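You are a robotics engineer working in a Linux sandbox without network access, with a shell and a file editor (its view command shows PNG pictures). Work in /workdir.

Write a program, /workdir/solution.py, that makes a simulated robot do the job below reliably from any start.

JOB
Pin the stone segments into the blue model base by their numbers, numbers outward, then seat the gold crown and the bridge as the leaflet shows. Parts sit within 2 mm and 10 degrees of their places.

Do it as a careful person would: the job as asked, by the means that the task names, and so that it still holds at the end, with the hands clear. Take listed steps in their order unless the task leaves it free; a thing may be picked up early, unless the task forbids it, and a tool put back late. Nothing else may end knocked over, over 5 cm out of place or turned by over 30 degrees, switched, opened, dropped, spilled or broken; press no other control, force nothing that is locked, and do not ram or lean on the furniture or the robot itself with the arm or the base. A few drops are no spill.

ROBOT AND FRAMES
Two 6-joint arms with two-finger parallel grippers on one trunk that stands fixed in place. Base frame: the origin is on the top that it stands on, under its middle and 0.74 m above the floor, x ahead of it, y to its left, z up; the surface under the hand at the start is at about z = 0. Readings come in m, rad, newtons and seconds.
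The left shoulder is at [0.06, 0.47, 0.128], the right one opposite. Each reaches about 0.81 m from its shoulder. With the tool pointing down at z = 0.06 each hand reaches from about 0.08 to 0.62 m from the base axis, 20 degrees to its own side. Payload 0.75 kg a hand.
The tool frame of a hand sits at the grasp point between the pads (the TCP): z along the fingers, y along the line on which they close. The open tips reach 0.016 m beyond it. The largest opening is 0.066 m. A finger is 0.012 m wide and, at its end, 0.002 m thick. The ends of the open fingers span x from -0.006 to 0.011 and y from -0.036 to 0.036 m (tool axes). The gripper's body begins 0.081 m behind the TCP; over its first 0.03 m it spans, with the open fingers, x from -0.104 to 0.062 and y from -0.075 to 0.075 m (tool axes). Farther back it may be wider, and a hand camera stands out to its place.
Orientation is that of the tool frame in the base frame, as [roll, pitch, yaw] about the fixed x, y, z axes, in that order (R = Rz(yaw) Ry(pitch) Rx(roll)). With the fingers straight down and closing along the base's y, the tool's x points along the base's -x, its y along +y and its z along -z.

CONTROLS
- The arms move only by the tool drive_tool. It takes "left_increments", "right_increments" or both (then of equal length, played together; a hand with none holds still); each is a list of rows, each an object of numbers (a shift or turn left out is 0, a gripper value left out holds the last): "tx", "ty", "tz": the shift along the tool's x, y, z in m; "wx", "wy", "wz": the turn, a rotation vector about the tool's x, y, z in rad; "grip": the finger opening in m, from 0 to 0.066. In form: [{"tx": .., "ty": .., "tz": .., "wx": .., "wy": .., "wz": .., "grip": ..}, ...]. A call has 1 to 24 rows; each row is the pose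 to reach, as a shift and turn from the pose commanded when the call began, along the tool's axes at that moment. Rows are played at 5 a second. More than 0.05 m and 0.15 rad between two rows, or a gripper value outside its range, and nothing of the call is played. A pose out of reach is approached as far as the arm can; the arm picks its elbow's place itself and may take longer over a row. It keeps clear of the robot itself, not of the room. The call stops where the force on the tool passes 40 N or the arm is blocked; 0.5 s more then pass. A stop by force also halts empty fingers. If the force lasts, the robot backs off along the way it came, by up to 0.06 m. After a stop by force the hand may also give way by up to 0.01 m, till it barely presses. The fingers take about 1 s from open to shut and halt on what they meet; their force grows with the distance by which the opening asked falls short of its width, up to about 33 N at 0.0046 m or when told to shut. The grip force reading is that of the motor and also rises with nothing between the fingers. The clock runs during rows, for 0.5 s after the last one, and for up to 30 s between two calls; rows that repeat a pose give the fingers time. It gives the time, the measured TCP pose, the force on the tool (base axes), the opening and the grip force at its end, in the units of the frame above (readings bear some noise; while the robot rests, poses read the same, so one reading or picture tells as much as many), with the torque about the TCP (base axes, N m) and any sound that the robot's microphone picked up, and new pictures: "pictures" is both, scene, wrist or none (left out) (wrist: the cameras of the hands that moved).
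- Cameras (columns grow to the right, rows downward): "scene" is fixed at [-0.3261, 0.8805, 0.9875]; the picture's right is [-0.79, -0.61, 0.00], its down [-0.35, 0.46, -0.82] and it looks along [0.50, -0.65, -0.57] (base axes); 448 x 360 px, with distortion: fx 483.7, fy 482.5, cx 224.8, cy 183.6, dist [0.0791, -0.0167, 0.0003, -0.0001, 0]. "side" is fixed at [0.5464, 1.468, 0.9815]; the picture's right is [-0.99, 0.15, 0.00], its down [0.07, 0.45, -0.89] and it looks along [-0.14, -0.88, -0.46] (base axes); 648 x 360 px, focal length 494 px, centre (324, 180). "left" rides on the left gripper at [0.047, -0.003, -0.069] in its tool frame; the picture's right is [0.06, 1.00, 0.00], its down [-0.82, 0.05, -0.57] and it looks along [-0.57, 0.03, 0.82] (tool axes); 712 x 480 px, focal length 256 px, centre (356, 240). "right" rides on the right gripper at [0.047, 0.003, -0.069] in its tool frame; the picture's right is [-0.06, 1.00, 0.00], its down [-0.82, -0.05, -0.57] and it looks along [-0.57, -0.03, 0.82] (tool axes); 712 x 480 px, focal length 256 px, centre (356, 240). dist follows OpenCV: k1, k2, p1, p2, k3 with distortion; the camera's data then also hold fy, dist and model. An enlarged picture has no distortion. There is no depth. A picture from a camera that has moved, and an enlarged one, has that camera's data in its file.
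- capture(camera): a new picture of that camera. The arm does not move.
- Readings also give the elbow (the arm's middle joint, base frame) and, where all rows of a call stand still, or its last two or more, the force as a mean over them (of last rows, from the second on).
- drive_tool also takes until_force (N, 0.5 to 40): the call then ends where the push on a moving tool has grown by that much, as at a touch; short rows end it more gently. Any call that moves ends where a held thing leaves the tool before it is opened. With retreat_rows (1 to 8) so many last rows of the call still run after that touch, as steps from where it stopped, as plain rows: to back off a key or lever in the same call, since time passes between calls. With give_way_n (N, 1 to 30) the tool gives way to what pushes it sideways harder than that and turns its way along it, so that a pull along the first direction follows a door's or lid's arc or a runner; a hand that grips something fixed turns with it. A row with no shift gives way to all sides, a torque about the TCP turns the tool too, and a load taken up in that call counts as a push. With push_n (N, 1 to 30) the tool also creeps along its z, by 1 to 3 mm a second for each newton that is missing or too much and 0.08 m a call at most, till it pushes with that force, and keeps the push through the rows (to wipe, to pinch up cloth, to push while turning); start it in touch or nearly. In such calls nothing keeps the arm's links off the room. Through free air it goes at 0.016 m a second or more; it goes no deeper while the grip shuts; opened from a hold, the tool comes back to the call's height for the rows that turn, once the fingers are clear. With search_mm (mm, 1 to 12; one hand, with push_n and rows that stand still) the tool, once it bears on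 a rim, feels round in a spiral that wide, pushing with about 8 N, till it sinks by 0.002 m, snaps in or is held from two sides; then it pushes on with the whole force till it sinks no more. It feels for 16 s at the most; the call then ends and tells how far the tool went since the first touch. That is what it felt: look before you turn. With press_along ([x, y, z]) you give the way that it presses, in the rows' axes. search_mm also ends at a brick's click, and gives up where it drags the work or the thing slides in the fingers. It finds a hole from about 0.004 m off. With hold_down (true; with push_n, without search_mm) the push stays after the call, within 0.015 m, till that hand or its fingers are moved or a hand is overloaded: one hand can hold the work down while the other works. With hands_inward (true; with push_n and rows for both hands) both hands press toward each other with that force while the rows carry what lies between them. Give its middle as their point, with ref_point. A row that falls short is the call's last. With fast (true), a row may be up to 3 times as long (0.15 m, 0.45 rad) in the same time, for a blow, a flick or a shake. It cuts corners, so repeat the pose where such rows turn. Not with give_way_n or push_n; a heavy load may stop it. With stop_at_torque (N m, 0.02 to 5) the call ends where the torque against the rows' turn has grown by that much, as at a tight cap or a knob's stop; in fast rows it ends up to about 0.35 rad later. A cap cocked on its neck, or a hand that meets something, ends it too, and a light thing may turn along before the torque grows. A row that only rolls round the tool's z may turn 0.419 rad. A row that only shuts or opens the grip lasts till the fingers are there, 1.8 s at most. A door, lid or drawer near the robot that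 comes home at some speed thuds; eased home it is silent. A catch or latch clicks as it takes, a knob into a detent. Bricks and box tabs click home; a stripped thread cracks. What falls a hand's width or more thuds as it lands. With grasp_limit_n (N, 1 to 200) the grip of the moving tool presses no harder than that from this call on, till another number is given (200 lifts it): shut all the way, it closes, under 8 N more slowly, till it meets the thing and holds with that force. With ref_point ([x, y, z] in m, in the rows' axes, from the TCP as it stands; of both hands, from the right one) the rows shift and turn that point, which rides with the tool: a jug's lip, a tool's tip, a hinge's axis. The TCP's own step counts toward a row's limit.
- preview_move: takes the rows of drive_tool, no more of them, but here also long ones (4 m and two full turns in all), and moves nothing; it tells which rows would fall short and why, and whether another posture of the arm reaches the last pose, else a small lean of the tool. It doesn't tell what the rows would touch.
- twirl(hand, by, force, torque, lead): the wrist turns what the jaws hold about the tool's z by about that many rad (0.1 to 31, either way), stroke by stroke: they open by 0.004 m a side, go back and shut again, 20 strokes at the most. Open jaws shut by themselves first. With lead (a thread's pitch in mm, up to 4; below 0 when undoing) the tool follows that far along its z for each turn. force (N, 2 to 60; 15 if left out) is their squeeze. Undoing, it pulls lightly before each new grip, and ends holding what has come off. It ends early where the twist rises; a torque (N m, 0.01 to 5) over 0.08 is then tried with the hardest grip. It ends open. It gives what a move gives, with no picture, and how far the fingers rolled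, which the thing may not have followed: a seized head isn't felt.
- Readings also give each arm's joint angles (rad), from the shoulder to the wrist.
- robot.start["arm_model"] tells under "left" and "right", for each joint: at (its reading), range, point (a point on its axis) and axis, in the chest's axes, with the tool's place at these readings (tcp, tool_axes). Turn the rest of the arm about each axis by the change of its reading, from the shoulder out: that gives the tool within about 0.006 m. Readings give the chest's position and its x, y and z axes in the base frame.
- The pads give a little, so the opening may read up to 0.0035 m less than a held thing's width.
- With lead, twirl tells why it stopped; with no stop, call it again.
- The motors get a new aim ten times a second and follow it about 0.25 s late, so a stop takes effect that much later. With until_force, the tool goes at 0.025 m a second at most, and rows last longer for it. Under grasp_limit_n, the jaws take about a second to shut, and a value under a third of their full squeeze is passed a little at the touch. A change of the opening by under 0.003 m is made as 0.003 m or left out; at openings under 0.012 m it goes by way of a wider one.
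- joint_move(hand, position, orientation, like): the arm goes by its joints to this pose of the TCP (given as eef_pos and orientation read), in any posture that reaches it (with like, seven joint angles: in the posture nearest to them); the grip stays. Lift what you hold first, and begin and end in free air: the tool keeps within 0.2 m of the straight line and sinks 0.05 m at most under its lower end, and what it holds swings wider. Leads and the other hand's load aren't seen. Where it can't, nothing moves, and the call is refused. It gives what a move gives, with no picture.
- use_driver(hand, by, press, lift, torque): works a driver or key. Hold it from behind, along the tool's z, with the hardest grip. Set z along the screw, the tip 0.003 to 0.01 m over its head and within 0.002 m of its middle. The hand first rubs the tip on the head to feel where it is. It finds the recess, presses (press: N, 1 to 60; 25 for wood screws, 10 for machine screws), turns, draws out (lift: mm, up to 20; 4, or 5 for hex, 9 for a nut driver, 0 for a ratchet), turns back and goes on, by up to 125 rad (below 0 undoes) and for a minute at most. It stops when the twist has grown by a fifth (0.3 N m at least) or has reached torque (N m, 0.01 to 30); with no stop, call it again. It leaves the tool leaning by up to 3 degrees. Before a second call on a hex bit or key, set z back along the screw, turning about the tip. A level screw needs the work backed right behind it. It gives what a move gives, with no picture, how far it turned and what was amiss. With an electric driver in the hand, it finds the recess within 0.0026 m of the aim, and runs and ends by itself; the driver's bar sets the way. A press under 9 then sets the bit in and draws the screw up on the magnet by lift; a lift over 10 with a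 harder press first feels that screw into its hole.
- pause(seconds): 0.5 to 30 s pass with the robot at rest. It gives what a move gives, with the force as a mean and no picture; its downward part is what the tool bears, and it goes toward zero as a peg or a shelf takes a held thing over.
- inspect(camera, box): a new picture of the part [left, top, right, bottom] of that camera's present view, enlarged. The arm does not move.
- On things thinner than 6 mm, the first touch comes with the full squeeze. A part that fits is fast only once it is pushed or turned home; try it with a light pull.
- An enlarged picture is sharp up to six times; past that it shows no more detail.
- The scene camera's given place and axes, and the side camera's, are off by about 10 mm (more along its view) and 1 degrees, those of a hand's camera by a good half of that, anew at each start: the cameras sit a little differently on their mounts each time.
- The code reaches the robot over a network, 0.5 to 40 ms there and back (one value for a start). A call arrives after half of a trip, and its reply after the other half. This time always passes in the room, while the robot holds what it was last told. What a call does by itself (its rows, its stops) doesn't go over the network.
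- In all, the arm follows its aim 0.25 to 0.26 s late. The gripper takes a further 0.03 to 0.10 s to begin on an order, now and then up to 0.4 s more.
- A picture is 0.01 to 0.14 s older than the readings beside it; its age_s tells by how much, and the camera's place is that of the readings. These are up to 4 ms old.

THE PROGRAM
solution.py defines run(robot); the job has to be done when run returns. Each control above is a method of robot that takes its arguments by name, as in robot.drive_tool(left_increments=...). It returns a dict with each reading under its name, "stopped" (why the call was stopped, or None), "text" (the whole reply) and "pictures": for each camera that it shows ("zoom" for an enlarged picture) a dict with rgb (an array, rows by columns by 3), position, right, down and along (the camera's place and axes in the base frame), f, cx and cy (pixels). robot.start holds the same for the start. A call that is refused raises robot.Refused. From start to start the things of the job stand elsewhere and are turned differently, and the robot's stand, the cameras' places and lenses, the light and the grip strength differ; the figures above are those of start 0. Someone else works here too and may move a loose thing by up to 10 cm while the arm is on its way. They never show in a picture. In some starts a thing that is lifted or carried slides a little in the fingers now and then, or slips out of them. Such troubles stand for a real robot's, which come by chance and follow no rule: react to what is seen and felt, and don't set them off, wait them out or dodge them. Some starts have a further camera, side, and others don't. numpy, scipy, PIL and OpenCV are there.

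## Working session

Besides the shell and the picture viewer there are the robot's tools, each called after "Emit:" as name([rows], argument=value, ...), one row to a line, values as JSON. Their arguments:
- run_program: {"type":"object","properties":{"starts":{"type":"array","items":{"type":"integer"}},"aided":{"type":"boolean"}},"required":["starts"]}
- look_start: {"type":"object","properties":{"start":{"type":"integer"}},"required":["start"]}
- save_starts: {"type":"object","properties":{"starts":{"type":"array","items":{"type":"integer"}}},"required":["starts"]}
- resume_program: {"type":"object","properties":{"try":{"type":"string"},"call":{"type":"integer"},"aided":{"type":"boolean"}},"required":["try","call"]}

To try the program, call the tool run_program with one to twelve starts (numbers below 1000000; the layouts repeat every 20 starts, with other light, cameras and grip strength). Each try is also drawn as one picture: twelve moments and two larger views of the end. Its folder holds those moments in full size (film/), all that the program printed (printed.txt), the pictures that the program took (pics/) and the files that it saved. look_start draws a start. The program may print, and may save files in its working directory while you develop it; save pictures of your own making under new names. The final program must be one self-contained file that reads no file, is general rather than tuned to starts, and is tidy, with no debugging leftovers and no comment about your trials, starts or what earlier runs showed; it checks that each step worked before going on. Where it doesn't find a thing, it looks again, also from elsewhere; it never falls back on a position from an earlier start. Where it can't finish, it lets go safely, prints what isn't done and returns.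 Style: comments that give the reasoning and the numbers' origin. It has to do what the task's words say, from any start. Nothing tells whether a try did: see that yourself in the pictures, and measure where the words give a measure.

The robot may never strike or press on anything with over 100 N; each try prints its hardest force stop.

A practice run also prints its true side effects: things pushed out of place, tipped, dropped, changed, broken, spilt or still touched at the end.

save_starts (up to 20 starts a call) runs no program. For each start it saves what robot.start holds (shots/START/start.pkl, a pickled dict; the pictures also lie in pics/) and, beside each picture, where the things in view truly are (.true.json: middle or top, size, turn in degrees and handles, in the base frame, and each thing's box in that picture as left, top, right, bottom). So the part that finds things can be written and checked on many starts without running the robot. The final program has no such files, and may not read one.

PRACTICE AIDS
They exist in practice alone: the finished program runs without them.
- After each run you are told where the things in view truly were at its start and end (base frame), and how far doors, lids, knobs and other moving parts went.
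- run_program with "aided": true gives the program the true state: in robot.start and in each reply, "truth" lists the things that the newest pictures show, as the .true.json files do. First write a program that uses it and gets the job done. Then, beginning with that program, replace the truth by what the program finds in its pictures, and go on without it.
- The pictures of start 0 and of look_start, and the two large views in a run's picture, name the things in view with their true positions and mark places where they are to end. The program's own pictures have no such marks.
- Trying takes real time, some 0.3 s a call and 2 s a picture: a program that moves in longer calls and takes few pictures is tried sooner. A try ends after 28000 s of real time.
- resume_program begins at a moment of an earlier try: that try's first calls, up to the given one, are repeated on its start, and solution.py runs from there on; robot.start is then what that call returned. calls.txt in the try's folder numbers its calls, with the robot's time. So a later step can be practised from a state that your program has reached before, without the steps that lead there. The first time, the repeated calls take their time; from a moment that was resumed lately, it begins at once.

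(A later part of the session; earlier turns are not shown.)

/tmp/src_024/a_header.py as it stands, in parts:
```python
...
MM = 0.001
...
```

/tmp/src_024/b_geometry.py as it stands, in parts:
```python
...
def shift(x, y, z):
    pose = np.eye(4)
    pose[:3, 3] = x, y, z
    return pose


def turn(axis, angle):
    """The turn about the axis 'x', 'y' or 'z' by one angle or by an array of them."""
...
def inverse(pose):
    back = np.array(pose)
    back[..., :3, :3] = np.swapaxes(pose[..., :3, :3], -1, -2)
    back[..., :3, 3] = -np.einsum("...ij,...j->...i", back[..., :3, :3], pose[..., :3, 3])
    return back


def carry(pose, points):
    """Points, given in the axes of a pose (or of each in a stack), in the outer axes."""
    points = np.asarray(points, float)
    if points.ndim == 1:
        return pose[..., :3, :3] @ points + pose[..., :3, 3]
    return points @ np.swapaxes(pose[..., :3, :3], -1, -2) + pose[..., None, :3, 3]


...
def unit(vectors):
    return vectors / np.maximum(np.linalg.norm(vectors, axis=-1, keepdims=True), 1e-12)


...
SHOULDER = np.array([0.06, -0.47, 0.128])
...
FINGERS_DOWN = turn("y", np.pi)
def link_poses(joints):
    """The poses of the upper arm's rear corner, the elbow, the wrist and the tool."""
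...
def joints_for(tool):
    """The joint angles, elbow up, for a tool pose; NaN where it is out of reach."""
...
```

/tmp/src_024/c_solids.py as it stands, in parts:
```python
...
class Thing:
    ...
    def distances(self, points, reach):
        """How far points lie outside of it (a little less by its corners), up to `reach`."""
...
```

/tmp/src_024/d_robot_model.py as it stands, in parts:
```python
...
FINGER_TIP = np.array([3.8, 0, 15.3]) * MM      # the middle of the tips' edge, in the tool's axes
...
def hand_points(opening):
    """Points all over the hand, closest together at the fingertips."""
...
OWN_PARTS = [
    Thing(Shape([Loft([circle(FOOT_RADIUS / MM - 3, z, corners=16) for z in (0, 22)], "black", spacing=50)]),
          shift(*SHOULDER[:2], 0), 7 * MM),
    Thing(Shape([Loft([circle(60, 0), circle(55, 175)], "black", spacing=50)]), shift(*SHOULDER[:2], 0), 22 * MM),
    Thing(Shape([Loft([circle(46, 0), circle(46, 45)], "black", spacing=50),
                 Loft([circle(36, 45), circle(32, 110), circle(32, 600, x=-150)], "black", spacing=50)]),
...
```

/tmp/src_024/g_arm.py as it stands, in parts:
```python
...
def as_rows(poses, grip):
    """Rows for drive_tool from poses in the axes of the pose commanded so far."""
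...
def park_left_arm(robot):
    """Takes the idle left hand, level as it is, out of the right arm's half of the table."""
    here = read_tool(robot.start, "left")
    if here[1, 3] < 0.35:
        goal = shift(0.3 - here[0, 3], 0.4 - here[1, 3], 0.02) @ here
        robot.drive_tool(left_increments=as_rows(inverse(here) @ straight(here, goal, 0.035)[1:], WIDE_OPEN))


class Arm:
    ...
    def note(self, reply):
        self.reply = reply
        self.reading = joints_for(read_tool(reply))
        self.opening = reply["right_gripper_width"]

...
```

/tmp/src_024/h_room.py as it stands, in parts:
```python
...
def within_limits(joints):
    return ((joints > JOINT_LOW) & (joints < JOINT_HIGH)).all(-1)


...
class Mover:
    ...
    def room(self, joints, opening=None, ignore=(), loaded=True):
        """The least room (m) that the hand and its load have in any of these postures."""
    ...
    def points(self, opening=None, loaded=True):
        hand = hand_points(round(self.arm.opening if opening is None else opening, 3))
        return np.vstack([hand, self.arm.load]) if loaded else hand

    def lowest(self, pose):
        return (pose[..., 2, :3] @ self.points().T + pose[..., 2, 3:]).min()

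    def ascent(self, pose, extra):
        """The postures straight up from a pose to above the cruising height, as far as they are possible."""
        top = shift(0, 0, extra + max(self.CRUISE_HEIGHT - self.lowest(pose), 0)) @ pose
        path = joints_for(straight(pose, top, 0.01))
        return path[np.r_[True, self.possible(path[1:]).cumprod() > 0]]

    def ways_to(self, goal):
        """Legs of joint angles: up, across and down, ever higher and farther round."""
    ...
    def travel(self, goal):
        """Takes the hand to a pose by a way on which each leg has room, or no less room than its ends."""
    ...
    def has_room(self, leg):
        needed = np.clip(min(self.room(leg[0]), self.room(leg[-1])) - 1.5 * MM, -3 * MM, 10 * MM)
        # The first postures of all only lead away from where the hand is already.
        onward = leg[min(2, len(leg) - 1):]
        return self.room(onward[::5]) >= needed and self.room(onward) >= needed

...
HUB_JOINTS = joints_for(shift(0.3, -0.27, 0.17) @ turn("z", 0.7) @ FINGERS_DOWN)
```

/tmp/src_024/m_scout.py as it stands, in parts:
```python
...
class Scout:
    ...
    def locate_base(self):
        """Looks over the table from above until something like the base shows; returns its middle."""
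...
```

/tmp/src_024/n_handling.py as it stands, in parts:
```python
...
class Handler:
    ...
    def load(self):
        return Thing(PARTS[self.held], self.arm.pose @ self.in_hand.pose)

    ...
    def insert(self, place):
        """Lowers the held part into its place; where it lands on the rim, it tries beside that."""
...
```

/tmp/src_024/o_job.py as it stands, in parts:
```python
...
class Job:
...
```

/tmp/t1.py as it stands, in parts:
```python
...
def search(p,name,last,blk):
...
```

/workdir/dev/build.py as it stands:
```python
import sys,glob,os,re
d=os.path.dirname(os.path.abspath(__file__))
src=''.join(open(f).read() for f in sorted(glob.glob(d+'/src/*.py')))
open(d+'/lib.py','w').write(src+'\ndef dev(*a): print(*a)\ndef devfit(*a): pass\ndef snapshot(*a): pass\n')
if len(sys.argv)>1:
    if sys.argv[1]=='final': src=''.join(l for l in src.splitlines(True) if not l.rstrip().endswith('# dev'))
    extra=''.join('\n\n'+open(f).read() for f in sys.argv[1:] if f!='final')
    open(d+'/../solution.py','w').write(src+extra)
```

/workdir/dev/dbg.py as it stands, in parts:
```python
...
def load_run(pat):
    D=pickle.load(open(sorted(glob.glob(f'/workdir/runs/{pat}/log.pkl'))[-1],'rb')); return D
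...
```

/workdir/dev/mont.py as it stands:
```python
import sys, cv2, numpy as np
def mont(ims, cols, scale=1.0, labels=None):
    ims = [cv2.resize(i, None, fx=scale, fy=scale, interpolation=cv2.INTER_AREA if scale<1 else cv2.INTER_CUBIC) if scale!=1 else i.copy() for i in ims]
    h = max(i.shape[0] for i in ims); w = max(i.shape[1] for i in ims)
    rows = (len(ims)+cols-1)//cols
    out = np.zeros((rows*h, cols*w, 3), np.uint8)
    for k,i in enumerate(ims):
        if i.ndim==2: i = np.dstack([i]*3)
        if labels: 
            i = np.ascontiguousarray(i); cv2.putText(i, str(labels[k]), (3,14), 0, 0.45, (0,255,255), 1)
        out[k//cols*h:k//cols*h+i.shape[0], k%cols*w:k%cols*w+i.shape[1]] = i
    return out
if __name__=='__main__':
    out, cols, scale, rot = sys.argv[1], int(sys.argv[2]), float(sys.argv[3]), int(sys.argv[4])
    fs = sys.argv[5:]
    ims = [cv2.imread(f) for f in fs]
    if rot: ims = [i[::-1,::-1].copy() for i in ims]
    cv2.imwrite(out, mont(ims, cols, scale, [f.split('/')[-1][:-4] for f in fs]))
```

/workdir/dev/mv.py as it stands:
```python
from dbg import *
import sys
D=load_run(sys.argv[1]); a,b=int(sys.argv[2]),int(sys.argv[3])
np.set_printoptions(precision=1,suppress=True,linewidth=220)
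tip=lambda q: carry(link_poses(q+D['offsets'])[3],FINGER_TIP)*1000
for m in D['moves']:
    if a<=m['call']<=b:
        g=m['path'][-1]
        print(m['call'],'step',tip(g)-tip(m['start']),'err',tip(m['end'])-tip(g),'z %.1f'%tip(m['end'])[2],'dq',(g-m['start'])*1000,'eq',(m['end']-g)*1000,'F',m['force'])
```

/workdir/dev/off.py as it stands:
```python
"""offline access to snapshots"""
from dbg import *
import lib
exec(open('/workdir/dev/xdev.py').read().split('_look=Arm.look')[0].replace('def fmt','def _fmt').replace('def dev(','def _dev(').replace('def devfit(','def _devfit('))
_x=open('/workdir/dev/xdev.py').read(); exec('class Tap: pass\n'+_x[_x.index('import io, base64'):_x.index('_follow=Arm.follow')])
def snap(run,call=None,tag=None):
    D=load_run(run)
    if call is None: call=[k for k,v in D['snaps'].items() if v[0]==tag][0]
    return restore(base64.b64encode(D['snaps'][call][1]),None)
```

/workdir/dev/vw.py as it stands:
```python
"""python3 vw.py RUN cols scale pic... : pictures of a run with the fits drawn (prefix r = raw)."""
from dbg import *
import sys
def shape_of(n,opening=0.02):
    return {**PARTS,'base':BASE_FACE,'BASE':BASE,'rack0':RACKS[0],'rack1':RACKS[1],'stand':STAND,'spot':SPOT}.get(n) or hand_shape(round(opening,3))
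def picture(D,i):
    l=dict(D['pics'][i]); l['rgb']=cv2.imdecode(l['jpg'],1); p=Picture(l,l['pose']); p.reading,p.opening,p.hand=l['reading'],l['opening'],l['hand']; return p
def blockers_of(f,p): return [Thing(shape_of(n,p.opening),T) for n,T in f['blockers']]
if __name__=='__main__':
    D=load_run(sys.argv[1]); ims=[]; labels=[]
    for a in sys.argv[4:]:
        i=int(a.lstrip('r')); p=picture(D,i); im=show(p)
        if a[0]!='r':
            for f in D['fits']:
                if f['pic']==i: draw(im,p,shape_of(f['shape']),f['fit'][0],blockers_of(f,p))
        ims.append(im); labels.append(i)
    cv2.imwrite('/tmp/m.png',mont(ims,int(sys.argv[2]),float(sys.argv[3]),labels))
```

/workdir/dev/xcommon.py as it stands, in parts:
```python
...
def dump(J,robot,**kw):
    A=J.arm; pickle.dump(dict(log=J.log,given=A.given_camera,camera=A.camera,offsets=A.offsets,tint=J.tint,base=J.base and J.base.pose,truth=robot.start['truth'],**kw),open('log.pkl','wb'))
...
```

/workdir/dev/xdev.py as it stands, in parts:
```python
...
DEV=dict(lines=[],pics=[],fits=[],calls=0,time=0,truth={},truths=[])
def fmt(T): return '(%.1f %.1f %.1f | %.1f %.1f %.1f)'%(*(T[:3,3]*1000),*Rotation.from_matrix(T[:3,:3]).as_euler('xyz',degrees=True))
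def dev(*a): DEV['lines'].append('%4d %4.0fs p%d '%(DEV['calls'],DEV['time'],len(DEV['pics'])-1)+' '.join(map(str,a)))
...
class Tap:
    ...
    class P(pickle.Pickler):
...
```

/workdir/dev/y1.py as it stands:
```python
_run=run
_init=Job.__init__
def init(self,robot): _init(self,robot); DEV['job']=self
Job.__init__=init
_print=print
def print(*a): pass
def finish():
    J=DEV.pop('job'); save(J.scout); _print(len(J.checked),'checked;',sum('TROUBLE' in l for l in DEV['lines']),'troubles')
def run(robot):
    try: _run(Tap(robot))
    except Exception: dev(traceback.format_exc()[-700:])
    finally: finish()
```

```bash
cd /workdir/dev; cat > st.py <<'E'
"""servo statistics of runs"""
from dbg import *
import sys,glob
np.set_printoptions(precision=1,suppress=True,linewidth=220)
for f in sorted(glob.glob(f'/workdir/runs/{sys.argv[1]}_start*/log.pkl')):
    D=pickle.load(open(f,'rb')); M=[m for m in D['moves'] if m['learn']]
    tip=lambda q: carry(link_poses(q+D['offsets'])[3],FINGER_TIP)*1000
    e=np.array([np.linalg.norm(tip(m['end'])-tip(m['path'][-1])) for m in M]); s=np.array([np.linalg.norm(tip(m['start'])-tip(m['path'][-1])) for m in M])
    eq=np.array([m['end']-m['path'][-1] for m in M])*1000
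    print(f.split('/')[-2],'n',len(M),'err med/90%% long %.1f/%.1f short %.1f/%.1f'%(*np.percentile(e[s>20],[50,90]),*np.percentile(e[s<8],[50,90])),'eq',np.median(abs(eq[s<8]),0),'learnt',M[-1]['learnt'].ravel()*1000)
E
python3 st.py 024; python3 mv.py 024_start2 845 857 | cut -c1-200; python3 mv.py 024_start2 382 382;  python3 mv.py 024_start2 393 393
```

```text
024_start0 n 239 err med/90% long 1.7/3.1 short 1.0/1.9 eq [1.3 1.4 1.1 1.3 1.3 2. ] learnt [-1.3 -6.9  4.6 11.2  1.7 -3.1 -0.8 -7.1  4.4  8.7 -4.9 -4.7]
024_start1 n 220 err med/90% long 1.7/3.0 short 1.0/1.6 eq [1.1 1.6 1.6 1.1 1.2 1.9] learnt [ -3.4  -3.8  -3.2   9.6  -3.  -10.9  -4.4  -4.9  -2.   11.5  -3.2  -4.2]
024_start2 n 399 err med/90% long 3.6/9.0 short 1.8/3.6 eq [3.3 1.2 1.8 4.5 2.1 5.9] learnt [ 11.4 -25.4  16.7 -23.4   5.2   8.7  55.4 -20.3  41.8 -22.8   3.9  19.9]
024_start3 n 360 err med/90% long 2.5/5.2 short 1.4/2.7 eq [1.1 1.4 2.2 1.4 1.8 1.7] learnt [ 58.3 -20.6  -7.  -12.   10.5   3.7  57.8 -20.9  -5.  -13.7   8.4  -0.3]
849 step [-160.3  -13.6  -27.6] err [-0.   6.1  2.7] z 48.1 dq [  316.5  -340.6   331.5   442.3  -164.1 -3642.9] eq [ -4.8   3.4 -14.1  10.1  -6.2 -10.7] F [0.7, 1.2, -0.6]
851 step [  0.4  -5.7 -29.3] err [-0.8  4.5  1.8] z 20.6 dq [   9.3   85.    56.   -45.4 -109.8   60.7] eq [-0.   0.4 -9.2  8.7 -4.1 -3.4] F [0.0, -0.6, -0.2]
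852 step [ 0.8 -4.5 -1.8] err [0.2 3.  1.3] z 20.1 dq [ 0.  -0.4  9.2 -8.7  4.1  3.4] eq [-1.   1.  -6.8  2.1 -2.2  5.7] F [0.4, 0.0, 0.5]
853 step [-0.2 -3.  -1.3] err [-0.7  1.6  0.2] z 19.1 dq [ 1.  -1.   6.8 -2.1  2.2 -5.7] eq [ 5.4  1.  -1.4 -2.1 -3.3  0.4] F [-0.3, -1.0, -0.1]
854 step [ 0.7 -1.6 -0.2] err [1.1 0.9 0.4] z 19.3 dq [-5.4 -1.   1.4  2.1  3.3 -0.4] eq [-3.6  0.3 -1.8 -1.8 -1.9  1.9] F [0.5, -2.0, -0.9]
855 step [-1.1 -0.9 -0.4] err [0.2 0.6 0.1] z 18.9 dq [ 3.6 -0.3  1.8  1.8  1.9 -1.9] eq [-5.5  0.7 -1.9  6.7 -1.4 -9.7] F [-0.3, 0.5, 0.2]
856 step [-0.2 -0.6 -3.7] err [-1.1  1.   0. ] z 15.3 dq [  5.5  11.4   7.7 -11.6 -15.7  16.7] eq [ 5.9  1.9 -1.8  0.1 -0.3  5.6] F [-1.0, -0.6, -0.1]
382 step [-140.8  200.6    2.2] err [6.6 0.1 6.4] z 208.7 dq [ 571.9  213.5 -371.9 -188.3    3.2  528.2] eq [-22.4  23.6 -65.6  26.2  35.1  -8. ] F [2.9, 6.7, 4.0]
393 step [-142.3  -58.    -3.8] err [ 1.4  3.3 -6. ] z 191.0 dq [ 118.5 -445.4  750.2  224.8 -201.5  146.6] eq [ -5.   17.8  -4.4   9.8  -6.2 -12.7] F [-1.1, -2.5, -2.2]
```

```bash
cd /workdir/dev; grep -h STOP ../runs/024_start3/dev.txt | sed -n '1p' | cut -c90-520; cat > x8.py <<'E'
def run(robot):
    robot=Tap(robot); park_left_arm(robot); J=Job(robot); A=J.arm; rng=np.random.default_rng(int(abs(robot.start['right_eef_pos'][0])*1e5))
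    def resync(aim):
        T=link_poses(aim)[3]; t0=DEV['time']; r0=A.reading
        A.note(robot.joint_move(hand='right',position=T[:3,3].tolist(),orientation=Rotation.from_matrix(T[:3,:3]).as_euler('xyz').tolist(),like=A.reply['right_joint angles']))
        A.aim=aim; dev('JM %.1fs'%(DEV['time']-t0),'moved',(A.reading-r0)*1000,'aim-read',(aim-A.reading)*1000,A.reply['stopped'],[l for l in A.reply['text'].split('\n') if not l.startswith(('left_','right_','chest','time'))])
    resync(A.aim)
    J.scout.locate_base()
    for k in range(10):
        J.mover.travel(shift(rng.uniform(.2,.33),rng.uniform(-.35,-.05),.16)@turn('z',rng.uniform(-1.5,2.5))@turn('y',rng.uniform(-.3,.3))@FINGERS_DOWN)
        m=DEV['moves'][-1]; dev('eq',(m['end']-m['path'][-1])*1000)
        if k in (4,7): resync(A.aim)
    dev(A.learnt.ravel()*1000)
    J.mover.travel(link_poses(HUB_JOINTS)[3]); out=[]
    J.scene.leaflets=[]
    while len(out)<260:
        q=np.array([rng.uniform(-.6,2.2),rng.uniform(-.9,.3),rng.uniform(2.3,2.95),rng.uniform(-1.9,1.9),rng.uniform(.3,2.1),rng.uniform(-2.97,2.97)]); T=link_poses(q)[3]
        if T[2,2]>-.5 or not .0<T[2,3]<.1 or J.mover.room(q)<-0.004: continue
        up=joints_for(shift(*(unit(T[:3,3]-SHOULDER)*(1,1,0)*.05),)@shift(0,0,.02)@T)
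        if not within_limits(up): continue
        path=np.vstack([np.linspace(A.aim,up,15)[1:],np.linspace(up,q,11)[1:]])
        out.append((path,robot.preview_move(right_increments=as_rows(inverse(link_poses(A.aim)[3])@link_poses(path)[3],A.grip))['text']))
    DEV['oracle']=out; finish()
E
python3 build.py xdev.py y1.py x8.py; python3 -c "
import pickle; s=pickle.load(open('/workdir/shots/2/start.pkl','rb')); print([k for k in s if 'joint' in k])"
```

```text
-2.56] ["right hand out of reach, approached as far as the arm can: row 2 (row 2: the arm would meet the robot's body; short by 0.003 m and 0.0 rad)", "right joints allow a turn about the tool's z of: [2.269, 0.0]"]
['left_joint angles', 'right_joint angles']
```

Emit:
run_program(starts=[2,3], aided=true)

```text
start 2: the program ran to its end; ended at 49 s after 289 calls; force stops 0; side effects: none; picture: runs/025_start2/film.png
truly, at the start (base frame, m): blue model base middle [0.317, -0.273, 0.015], turned -98.0 degrees; molar segment middle [0.197, -0.326, 0.004], turned 171.0 degrees; crown die middle [0.342, -0.399, 0.005], turned 41.0 degrees; three-tooth segment middle [0.292, -0.011, 0.011], turned -63.0 degrees; left incisor segment middle [0.205, -0.291, 0.018], turned -55.0 degrees; right incisor segment middle [0.138, -0.275, 0.018], turned -175.0 degrees; canine segment middle [0.39, -0.398, 0.018], turned -146.0 degrees; premolar die middle [0.085, -0.111, 0.003], turned 60.0 degrees; gap segment middle [0.081, -0.34, 0.005], turned 79.0 degrees; bridge die middle [0.224, -0.206, 0.005], turned 164.0 degrees; gold crown middle [0.338, -0.033, 0.026], turned -79.0 degrees; porcelain bridge middle [0.348, -0.081, 0.026], turned -79.0 degrees; incisal pin middle [0.44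, 0.462, 0.049], turned -90.0 degrees; green upper model middle [0.343, 0.455, 0.014], turned -90.0 degrees; post rack middle [0.439, 0.51, 0.012], turned -90.0 degrees; white mounting plate middle [0.349, 0.55, 0.015], turned -90.0 degrees
truly, at the end (base frame, m): blue model base middle [0.317, -0.273, 0.015], turned -98.0 degrees; molar segment middle [0.197, -0.326, 0.004], turned 171.0 degrees; crown die middle [0.342, -0.399, 0.005], turned 41.0 degrees; three-tooth segment middle [0.292, -0.011, 0.011], turned -63.0 degrees; left incisor segment middle [0.205, -0.291, 0.018], turned -55.0 degrees; right incisor segment middle [0.138, -0.275, 0.018], turned -175.0 degrees; canine segment middle [0.39, -0.398, 0.018], turned -146.0 degrees; premolar die middle [0.085, -0.111, 0.003], turned 60.0 degrees; gap segment middle [0.081, -0.34, 0.005], turned 79.0 degrees; bridge die middle [0.224, -0.206, 0.005], turned 164.0 degrees; porcelain bridge middle [0.348, -0.081, 0.026], turned -79.0 degrees; incisal pin middle [0.44, 0.462, 0.049], turned -90.0 degrees; green upper model middle [0.343, 0.455, 0.014], turned -90.0 degrees; post rack middle [0.439, 0.51, 0.012], turned -90.0 degrees; white mounting plate middle [0.349, 0.55, 0.015], turned -90.0 degrees; die rack middle [0.269, -0.445, 0.009], turned -90.0 degrees
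0 checked; 0 troubles

start 3: the program crashed; ended at 8 s after 6 calls; force stops 0; side effects: none; picture: runs/025_start3/film.png
truly, at the start (base frame, m): blue model base middle [0.352, -0.197, 0.015], turned 164.0 degrees; molar segment middle [0.231, -0.299, 0.024], turned -86.0 degrees; crown die middle [0.205, -0.179, 0.005], turned -35.0 degrees; three-tooth segment middle [0.252, -0.088, 0.018], turned 140.0 degrees; left incisor segment middle [0.066, -0.119, 0.007], turned -52.0 degrees; right incisor segment middle [0.424, -0.306, 0.018], turned 119.0 degrees; canine segment middle [0.172, -0.304, 0.018], turned -22.0 degrees; premolar die middle [0.446, -0.012, 0.003], turned -3.0 degrees; gap segment middle [0.397, -0.421, 0.005], turned 138.0 degrees; bridge die middle [0.164, -0.189, 0.005], turned -53.0 degrees; porcelain bridge middle [0.359, -0.033, 0.026], turned -86.0 degrees; incisal pin middle [0.44, 0.512, 0.049], turned -90.0 degrees; green upper model middle [0.343, 0.505, 0.014], turned -90.0 degrees; post rack middle [0.439, 0.56, 0.012], turned -90.0 degrees; articulator frame middle [0.307, 0.375, 0.011], turned -90.0 degrees; leaflet middle [0.608, 0.375, 0.133], turned -90.0 degrees
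truly, at the end (base frame, m): blue model base middle [0.352, -0.197, 0.015], turned 164.0 degrees; molar segment middle [0.231, -0.299, 0.024], turned -86.0 degrees; crown die middle [0.205, -0.179, 0.005], turned -35.0 degrees; three-tooth segment middle [0.252, -0.088, 0.018], turned 140.0 degrees; left incisor segment middle [0.066, -0.119, 0.007], turned -52.0 degrees; right incisor segment middle [0.424, -0.306, 0.018], turned 119.0 degrees; canine segment middle [0.172, -0.304, 0.018], turned -22.0 degrees; premolar die middle [0.446, -0.012, 0.003], turned -3.0 degrees; gap segment middle [0.397, -0.421, 0.005], turned 138.0 degrees; bridge die middle [0.164, -0.189, 0.005], turned -53.0 degrees; gold crown middle [0.356, 0.016, 0.026], turned -86.0 degrees; porcelain bridge middle [0.359, -0.033, 0.026], turned -86.0 degrees; die rack middle [0.233, -0.333, 0.009], turned -86.0 degrees; incisal pin middle [0.44, 0.512, 0.049], turned -90.0 degrees; green upper model middle [0.343, 0.505, 0.014], turned -90.0 degrees; post rack middle [0.439, 0.56, 0.012], turned -90.0 degrees
Traceback (most recent call last):
  File "solution.py", line 2502, in run
    J.mover.travel(shift(rng.uniform(.2,.33),rng.uniform(-.35,-.05),.16)@turn('z',rng.uniform(-1.5,2.5))@turn('y',rng.uniform(-.3,.3))@FINGERS_DOWN)
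    ~~~~~~~~~~~~~~^^^^^^^^^^^^^^^^^^^^^^^^^^^^^^^^^^^^^^^^^^^^^^^^^^^^^^^^^^^^^^^^^^^^^^^^^^^^^^^^^^^^^^^^^^^^^^^^^^^^^^^^^^^^^^^^^^^^^^^^^^^^^^^^^^
  File "solution.py", line 1029, in travel
    raise NoWay("there is no clear way")
<run_path>.NoWay: there is no clear way
```

```bash
cd /workdir/dev; cut -c1-220 ../runs/025_start2/dev.txt; cat > /tmp/t3.py <<'E'
import sys,re; sys.path.insert(0,'/workdir/dev')
from dbg import *
D=load_run('025_start2'); rows=[]
hp=hand_points(0.066)
for path,t in D['oracle']:
    m=re.search(r'fall short: row ([\d, ]+)\(row \d+: ([^;]*)',t); bad=[int(a) for a in m[1].split(',')] if m else []
    if m and 'body' not in m[2]: continue
    for i in range(13,24):
        if bad and i+1>bad[0]: break
        q=path[i]; c,e,w,T=link_poses(q); P=carry(T,hp)
        col=OWN_PARTS[1].distances(P,1.); along=(c[:3,3]-SHOULDER)/.3; s=((P-SHOULDER)@along).clip(0,.3); up=np.linalg.norm(P-SHOULDER-s[:,None]*along,axis=1)
        rows.append((i+1 in bad,col.min()*1000,*hp[col.argmin()]*1000,P[col.argmin(),2]*1000,up.min()*1000,OWN_PARTS[0].distances(P,1.).min()*1000,OWN_PARTS[2].distances(P,1.).min()*1000,*q))
R=np.array(rows); np.set_printoptions(precision=1,suppress=True,linewidth=200); pickle.dump(R,open('/tmp/oracle.pkl','wb'))
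print(len(R),R[:,0].sum()); B=R[R[:,0]>0]; print(B[np.argsort(-B[:,1])][:22,1:]); print(np.percentile(R[R[:,0]==0,1],[0,1,5]))
for q in ([0.35,-0.44,2.7,0.03,0.85,-0.83],[-0.19,-0.07,2.72,1.04,1.1,-2.65]):
    c,e,w,T=link_poses(np.array(q)); P=carry(T,hp); col=OWN_PARTS[1].distances(P,1.); print(col.min()*1000,hp[col.argmin()]*1000,P[col.argmin()]*1000,OWN_PARTS[0].distances(P,1.).min()*1000,T[:3,3]*1000)
E
python3 /tmp/t3.py
```

```text
   1    1s p-1 JM 0.8s moved [-0.95 -0.65  1.34  0.01 -0.69  1.06] aim-read [ 0.95 -2.08 -1.34 -0.01  0.19 -1.06] None []
   6    6s p0 eq [ 1.46  9.47  2.55 -3.98 -1.6   3.62]
   8    8s p0 eq [-2.65  5.33  3.76  1.31  2.31 -3.31]
  10   13s p0 eq [ 1.51  4.04  3.   -0.05  1.03 -1.14]
  12   15s p0 eq [ 0.22  3.17 -2.28  2.42  1.53 -1.76]
  14   18s p0 eq [-1.28  1.57 -1.   -0.19  0.63 -2.72]
  15   19s p0 JM 0.8s moved [ 0.09  0.29 -0.79  0.02  0.47  0.17] aim-read [  0.07 -21.32  -3.94   0.29  -1.8    1.45] None []
  17   23s p0 eq [-1.46  3.77  1.75 -0.27 -3.01  0.45]
  19   26s p0 eq [-1.7  -0.17  0.52  1.22  2.12  0.46]
  22   32s p0 eq [ 0.49 -0.61  2.25 -2.21 -5.48  3.34]
  23   33s p0 JM 0.7s moved [ 0.25  0.11 -0.46 -0.01  0.33  0.29] aim-read [ -0.35 -15.16  -7.94   2.08   4.55  -4.12] None []
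  25   36s p0 eq [ 2.24 -2.58  1.87 -2.3  -3.24 -0.86]
  27   38s p0 eq [ 2.56 -0.65 -1.   -0.89  3.74  0.76]
  27   38s p0 [-1.25 -9.35 -6.22  1.48  1.99 -1.63 -1.58 -9.69 -8.22  1.91  1.18 -1.56]
2748 31.0
[[ 196.9   45.   -35.  -200.   181.7  248.8  153.5  -17.4    1.9    0.1    2.3   -1.5    0.5    2. ]
 [  63.8   25.    76.  -105.   164.5  122.7   52.8  196.     1.9   -0.1    2.6    1.     1.3   -1.9]
 [  55.5   -2.3  -34.6   16.3   79.7  123.4   43.3  297.3    0.6    0.2    2.3    0.1    1.6    1.8]
 [  54.2  -26.    57.2  -42.   141.   111.7   47.2  265.3    0.6   -0.2    2.4    0.1    1.4   -2.3]
 [  52.2  -12.3   46.9  -12.    82.6  110.1   30.   162.4    2.1   -0.1    2.5   -0.2    1.3   -1.7]
 [  51.4   -2.3  -34.6   16.3   63.6  123.5   40.7  127.1    1.5    0.1    2.3    0.2    1.5    1.1]
 [  50.7   -2.3  -34.6   16.3   73.5  120.1   50.4  130.6    1.8    0.     2.3    0.2    1.5    1.5]
 [  50.1  -12.3  -46.9  -12.    47.9  127.7    4.7  269.5    0.8    0.2    2.4   -0.4    1.4    2.8]
 [  48.2  -31.   -61.   -54.   112.5  109.6   19.   174.3    1.4    0.     2.5   -0.5    1.4    2.8]
 [  47.6    9.9   34.6   16.3   84.2  112.9   50.6  424.    -0.1   -0.     2.3   -0.1    1.5   -1. ]
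 [  47.1    9.9  -34.6   16.3   62.4  116.8   31.8  391.1   -0.2   -0.     2.4    0.3    1.5    0.1]
 [  46.3   -2.3   34.6   16.3   62.3  123.    31.7  361.7    0.1    0.     2.4    0.1    1.7    2.8]
 [  45.4   45.    35.  -200.   179.4  106.7   18.4  272.2    0.9   -0.1    2.9   -1.4    0.9   -0.1]
 [  44.9   10.4   35.8   13.5   57.1  115.1   22.9  336.3    0.6    0.1    2.4   -0.4    1.5   -0.4]
 [  44.7   25.    76.  -105.   102.2  105.2   30.3  325.3    0.6   -0.2    2.7   -0.9    1.    -0.1]
 [  43.2    9.9   34.6   16.3   91.6  108.3   60.6  247.9    0.9   -0.1    2.3   -0.1    1.7    0.1]
 [  43.1   -2.3   34.6   16.3   87.6  105.1   52.4  247.2    0.6   -0.1    2.4    0.2    1.5   -2.1]
 [  42.2  -25.   -76.   -75.   105.3  101.5   34.1  323.2   -0.    -0.     2.6    0.7    1.3    0.8]
 [  42.2  -12.5   76.   -75.   150.9  101.4   26.6  394.4   -0.2   -0.3    2.5    0.2    1.2   -1.8]
 [  41.2 -110.   -23.  -150.   136.5   98.    52.4  160.5    1.6   -0.1    2.6    1.1    1.1    1.8]
 [  40.9   25.   -76.   -75.   155.    99.4   41.6  265.8    0.5   -0.2    2.5    0.4    1.4    0.5]
 [  40.9   -2.3  -33.    16.3   49.7  110.6   19.7  151.8    1.4    0.     2.4   -0.2    1.6   -2.6]]
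[18.9 31.8 46.9]
38.20008520013778 [ 33.  61. -66.] [ 142.3 -417.4   98.6] 19.448265238308075 [ 212.9 -409.4   34.4]
44.28727140223014 [  25.   76. -105.] [ 160.1 -450.    86.1] 27.07835470438435 [ 230.2 -346.2   44.4]
```

```bash
cd /workdir/dev; cat > /tmp/t4.py <<'E'
import sys,re; sys.path.insert(0,'/workdir/dev')
from dbg import *
R=pickle.load(open('/tmp/oracle.pkl','rb')); R=R[R[:,1]<100]; bad=R[:,0]>0; q=R[:,9:]
q=np.vstack([q,[0.35,-0.44,2.7,0.03,0.85,-0.83],[-0.19,-0.07,2.72,1.04,1.1,-2.65]]); bad=np.r_[bad,True,True]
T=link_poses(q)[3]; np.set_printoptions(precision=0,suppress=True,linewidth=200)
def rad(p,top=0.2):
    P=carry(T,np.array(p)*MM); return np.hypot(np.linalg.norm(P[...,:2]-SHOULDER[:2],axis=-1),np.maximum(P[...,2]-top,0))*1000
pts=[(0,0,16),(0,0,-30),(0,0,-90),(0,0,-150),(0,0,-200),(0,60,-90),(0,-60,-90),(-80,0,-125),(58,0,-78)]
r=rad(pts); print(r[bad]); print('pass',np.percentile(r[~bad],[0,0.5,2],axis=0))
E
python3 /tmp/t4.py
```

```text
[[114. 146. 189. 233. 272. 191. 206. 269. 141.]
 [101. 140. 192. 244. 287. 190. 211. 262. 156.]
 [103. 133. 175. 219. 256. 177. 187. 151. 208.]
 [243. 215. 182. 156. 143. 132. 235. 177. 197.]
 [142. 163. 197. 236. 272. 242. 162. 188. 212.]
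 [224. 207. 195. 196. 207. 150. 243. 242. 161.]
 [277. 252. 220. 190. 168. 221. 233. 135. 276.]
 [140. 159. 193. 232. 267. 156. 239. 249. 168.]
 [211. 184. 158. 146. 148. 132. 188. 223. 122.]
 [137. 165. 205. 247. 282. 250. 162. 245. 204.]
 [253. 234. 217. 208. 209. 234. 207. 135. 274.]
 [134. 162. 200. 237. 271. 161. 244. 259. 180.]
 [144. 152. 162. 175. 196. 121. 213. 136. 200.]
 [132. 170. 220. 269. 311. 251. 188. 247. 228.]
 [142. 162. 188. 215. 244. 148. 236. 175. 216.]
 [149. 153. 170. 196. 223. 127. 221. 229. 143.]
 [138. 158. 187. 218. 244. 143. 234. 191. 213.]
 [108. 142. 188. 234. 273. 198. 194. 167. 216.]
 [158. 165. 186. 215. 243. 237. 141. 169. 205.]
 [136. 157. 189. 225. 257. 224. 167. 264. 145.]
 [130. 155. 189. 224. 257. 143. 238. 205. 199.]
 [212. 204. 205. 218. 236. 187. 226. 143. 259.]
 [163. 165. 168. 170. 174. 126. 218. 136. 208.]
 [147. 158. 176. 198. 223. 227. 132. 237. 150.]
 [206. 193. 182. 179. 183. 129. 236. 227. 165.]
 [174. 171. 179. 198. 219. 237. 121. 192. 191.]
 [220. 196. 174. 165. 169. 132. 217. 228. 146.]
 [204. 181. 155. 133. 122. 167. 158. 217. 109.]
 [137. 166. 204. 244. 277. 249. 160. 233. 213.]
 [148. 160. 177. 194. 214. 119. 234. 203. 179.]
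 [165. 163. 162. 160. 162. 126. 209. 224. 128.]
 [218. 198. 181. 176. 180. 123. 240. 184. 179.]]
pass [[106. 128. 142. 133. 116. 113. 113. 113. 112.]
 [114. 142. 160. 141. 124. 119. 125. 123. 119.]
 [129. 152. 168. 150. 133. 131. 139. 134. 128.]]
```

```bash
cd /workdir/dev
cat > /tmp/t5.py <<'E'
import sys; sys.path.insert(0,'/workdir/dev')
from off import *
D=load_run('024_start2'); k=[k for k in D['snaps']][-1]; print(k,D['snaps'][k][0]); J=snap('024_start2',k); M=J.mover; A=J.arm
print(A.joints,fmt(A.pose),M.lowest(A.pose),M.room(A.joints))
for e in (0,.025,.06,.11):
    up=M.ascent(A.pose,e); print(e,len(up),[round(M.room(q)*1000) for q in up])
n=0
for up,ac,dn in M.ways_to(link_poses(HUB_JOINTS)[3]):
    n+=1
    if n<4: print([round(M.room(q)*1000) for q in ac][:30],M.has_room(up),M.has_room(np.vstack([up[-1],ac])))
print(n)
P=carry(A.pose,M.points())
for t in OWN_PARTS+J.scene.things:
    d=t.distances(P,1.).min()
    if d<.02: print(t.middle,t.shape.radius,d)
print([ (m['call'],np.round(m['end'],2)) for m in D['moves'][-3:]])
E
python3 /tmp/t5.py; python3 vw.py 024_start2 3 0.55 201 r207 209 211 r213 r224 226 227 r140
```

```text
964 trouble
[ 2.1   0.49  1.67 -0.73  1.65  2.2 ] (   -2.5  -102.3   84.7 | -165.0   53.3 -166.8) 0.0627341858980598 -0.008210354654655253
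0 2 [-8, -10]
0.025 5 [-8, -10, -11, -13, -14]
0.06 8 [-8, -10, -12, -14, -15, -17, -19, -19]
0.11 13 [-8, -10, -12, -14, -15, -17, -19, -19, -20, -21, -21, -21, -21]
[-21, -26, -30, -29, -26, -22, -18, -13, -7, -2, 4, 11, 15, 15, 15, 15, 15, 15, 15, 15, 15, 15, 15, 15, 15, 15, 15, 15, 15, 15] False False
[-19, -21, -23, -19, -15, -10, -4, 1, 8, 14, 15, 15, 15, 15, 15, 15, 15, 15, 15, 15, 15, 15, 15, 15, 15, 15, 15, 15, 15, 15] False False
[-17, -17, -16, -9, -3, 3, 10, 15, 15, 15, 15, 15, 15, 15, 15, 15, 15, 15, 15, 15, 15, 15, 15, 15, 15, 15, 15, 15, 15, 15] False False
53
[-0.07  0.    0.3 ] 0.32142117002797116 -0.004210354654655253
[(960, array([ 2.12,  0.58,  1.76, -0.74,  1.53,  2.36])), (962, array([ 2.11,  0.53,  1.71, -0.74,  1.59,  2.3 ])), (964, array([ 2.1 ,  0.49,  1.67, -0.75,  1.65,  2.24]))]
```

View /tmp/m.png

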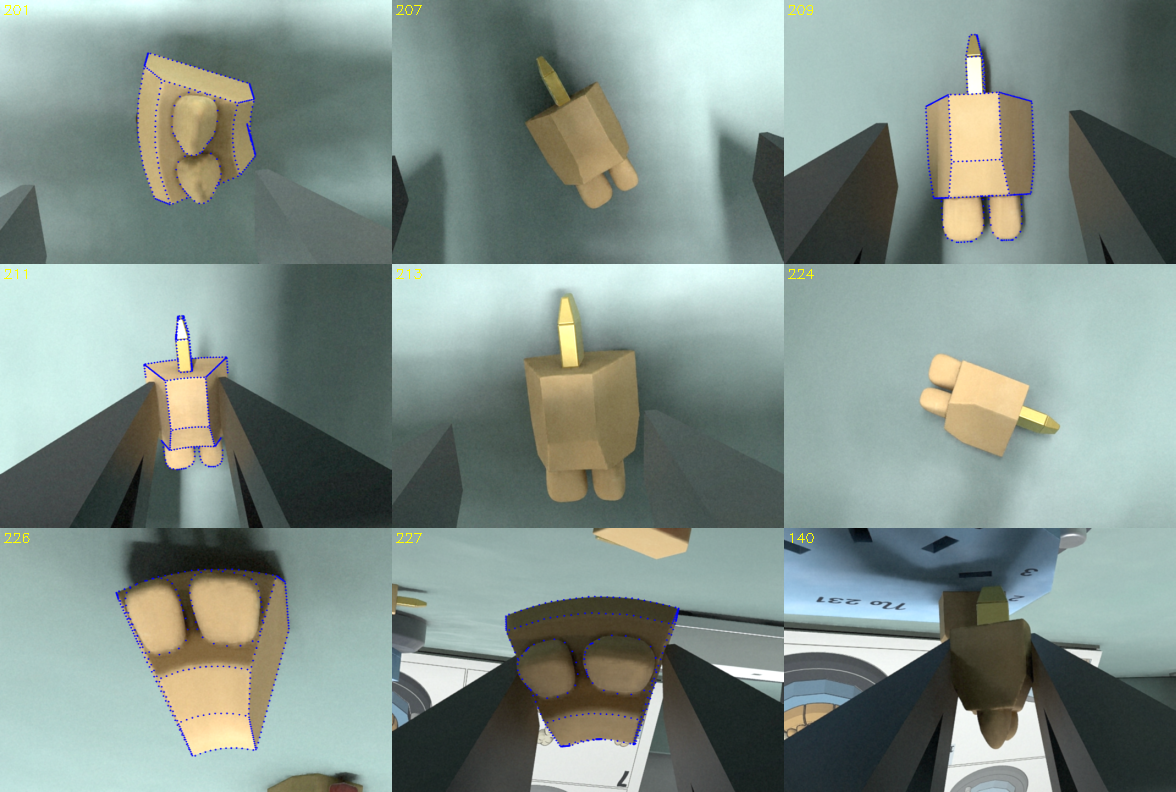

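```bash
cd /workdir/dev; grep " view" ../runs/024_start0/dev.txt | head -24 | cut -c1-70; grep -h -e "  in " -e "  over" -e "  down" -e "  seen" -e "plan" ../runs/024_start1/dev.txt | awk '($1>=109 && $1<=150) || ($1>=341 && $1<=390)' | cut -c1-80
```

```text
  48   55s p15  view 6 [0.99] 358 73 False
  51   62s p16  view 6 [0.99 0.98] 827 999 True
  54   66s p17  view 8 [0.93] 372 5 False
  57   74s p18  view 8 [0.93 0.92] 790 120 True
  60   80s p19  view 1 [0.98] 499 1 False
  64   90s p20  view 1 [0.98 0.94] 874 96 False
  68   97s p21  view 5 [0.91] 349 3 False
  71  105s p22  view 5 [0.91 0.94] 853 999 True
  75  113s p23  view 4 [0.96] 332 2 False
  78  121s p24  view 4 [0.97 0.96] 874 999 True
  81  126s p25  view 2 [0.91] 385 2 False
  86  141s p26  view 7 [0.87 0.91] 751 999 True
  90  149s p27  view 2 [0.94] 467 1 False
  94  159s p28  view 9 [0.94 0.93] 917 94 True
  97  165s p29  view 2 [0.96] 449 3 False
 101  178s p30  view 7 [0.91 0.1 ] -100 70 False
 105  198s p31  view 3 [0.94] 520 999 False
 108  206s p32  view 3 [0.94 0.95] 1191 999 True
 178  299s p51  view 2 [0.92] 406 15 False
 181  304s p52  view 2 [0.92 0.91] 828 999 True
 431  639s p123  view 7 [0.94] 415 1 False
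 434  644s p124  view 7 [0.94 0.93] 806 999 True
 109  202s p33  plan 1 cost 4.9 tilt 55 w 16 to rack
 127  225s p39   over [ 0.1  0.5 12.5]
 128  226s p39   in [ 0.3 -0.  10.8] [-2.2, -0.5, 5.6]
 131  230s p39   over [ 0.9  0.2 13.4]
 132  231s p39   in [ 0.8 -0.1 11. ] [-2.2, -1.2, 6.3]
 135  235s p39   over [-1.1  0.5 12.9]
 136  237s p39   in [-1.  -0.1  8.1] [-2.5, -1.6, 0.1]
 137  238s p39   down [-0.9 -0.1  3.3] [-2.0, -2.7, -0.3]
 138  238s p40   seen [-0.9  0.1  3.4]
 141  241s p41  plan 1 cost 0.5 tilt 0 w 16 to base
 341  495s p105  plan 7 cost 7.4 tilt 55 w 16 to rack
 363  531s p111   over [-0.3 -0.2 12.8]
 364  532s p111   in [ 0.4 -0.7 11. ] [-0.8, -2.0, 2.4]
 366  535s p111   over [ 0.4 -0.6 12.7]
 367  536s p111   in [ 0.5 -0.8 10.6] [-1.6, 0.3, 6.3]
 371  542s p111   over [-0.7 -0.3 13.7]
 372  543s p111   in [-0.9  0.5 10.7] [-0.6, -2.3, 4.7]
 377  547s p113   over [ 0.2  0.3 12.5]
 378  548s p113   in [ 0.4  0.1 11. ] [-2.0, -2.8, 6.8]
 380  551s p113   over [ 1.7  0.1 12.5]
 381  552s p113   in [1.7 0.5 8.3] [-0.6, 0.6, -0.9]
 382  554s p113   down [ 1.9 -0.   2.8] [-2.3, -1.8, -0.8]
 383  554s p114   seen [ 1.9 -0.   2.9]
 386  557s p115  plan 7 cost 1.8 tilt 11 w 16 to base
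```

```bash
cd /workdir/dev; python3 vw.py 024_start0 3 0.5 r29 r30 r52
```

```text
(no output)
```

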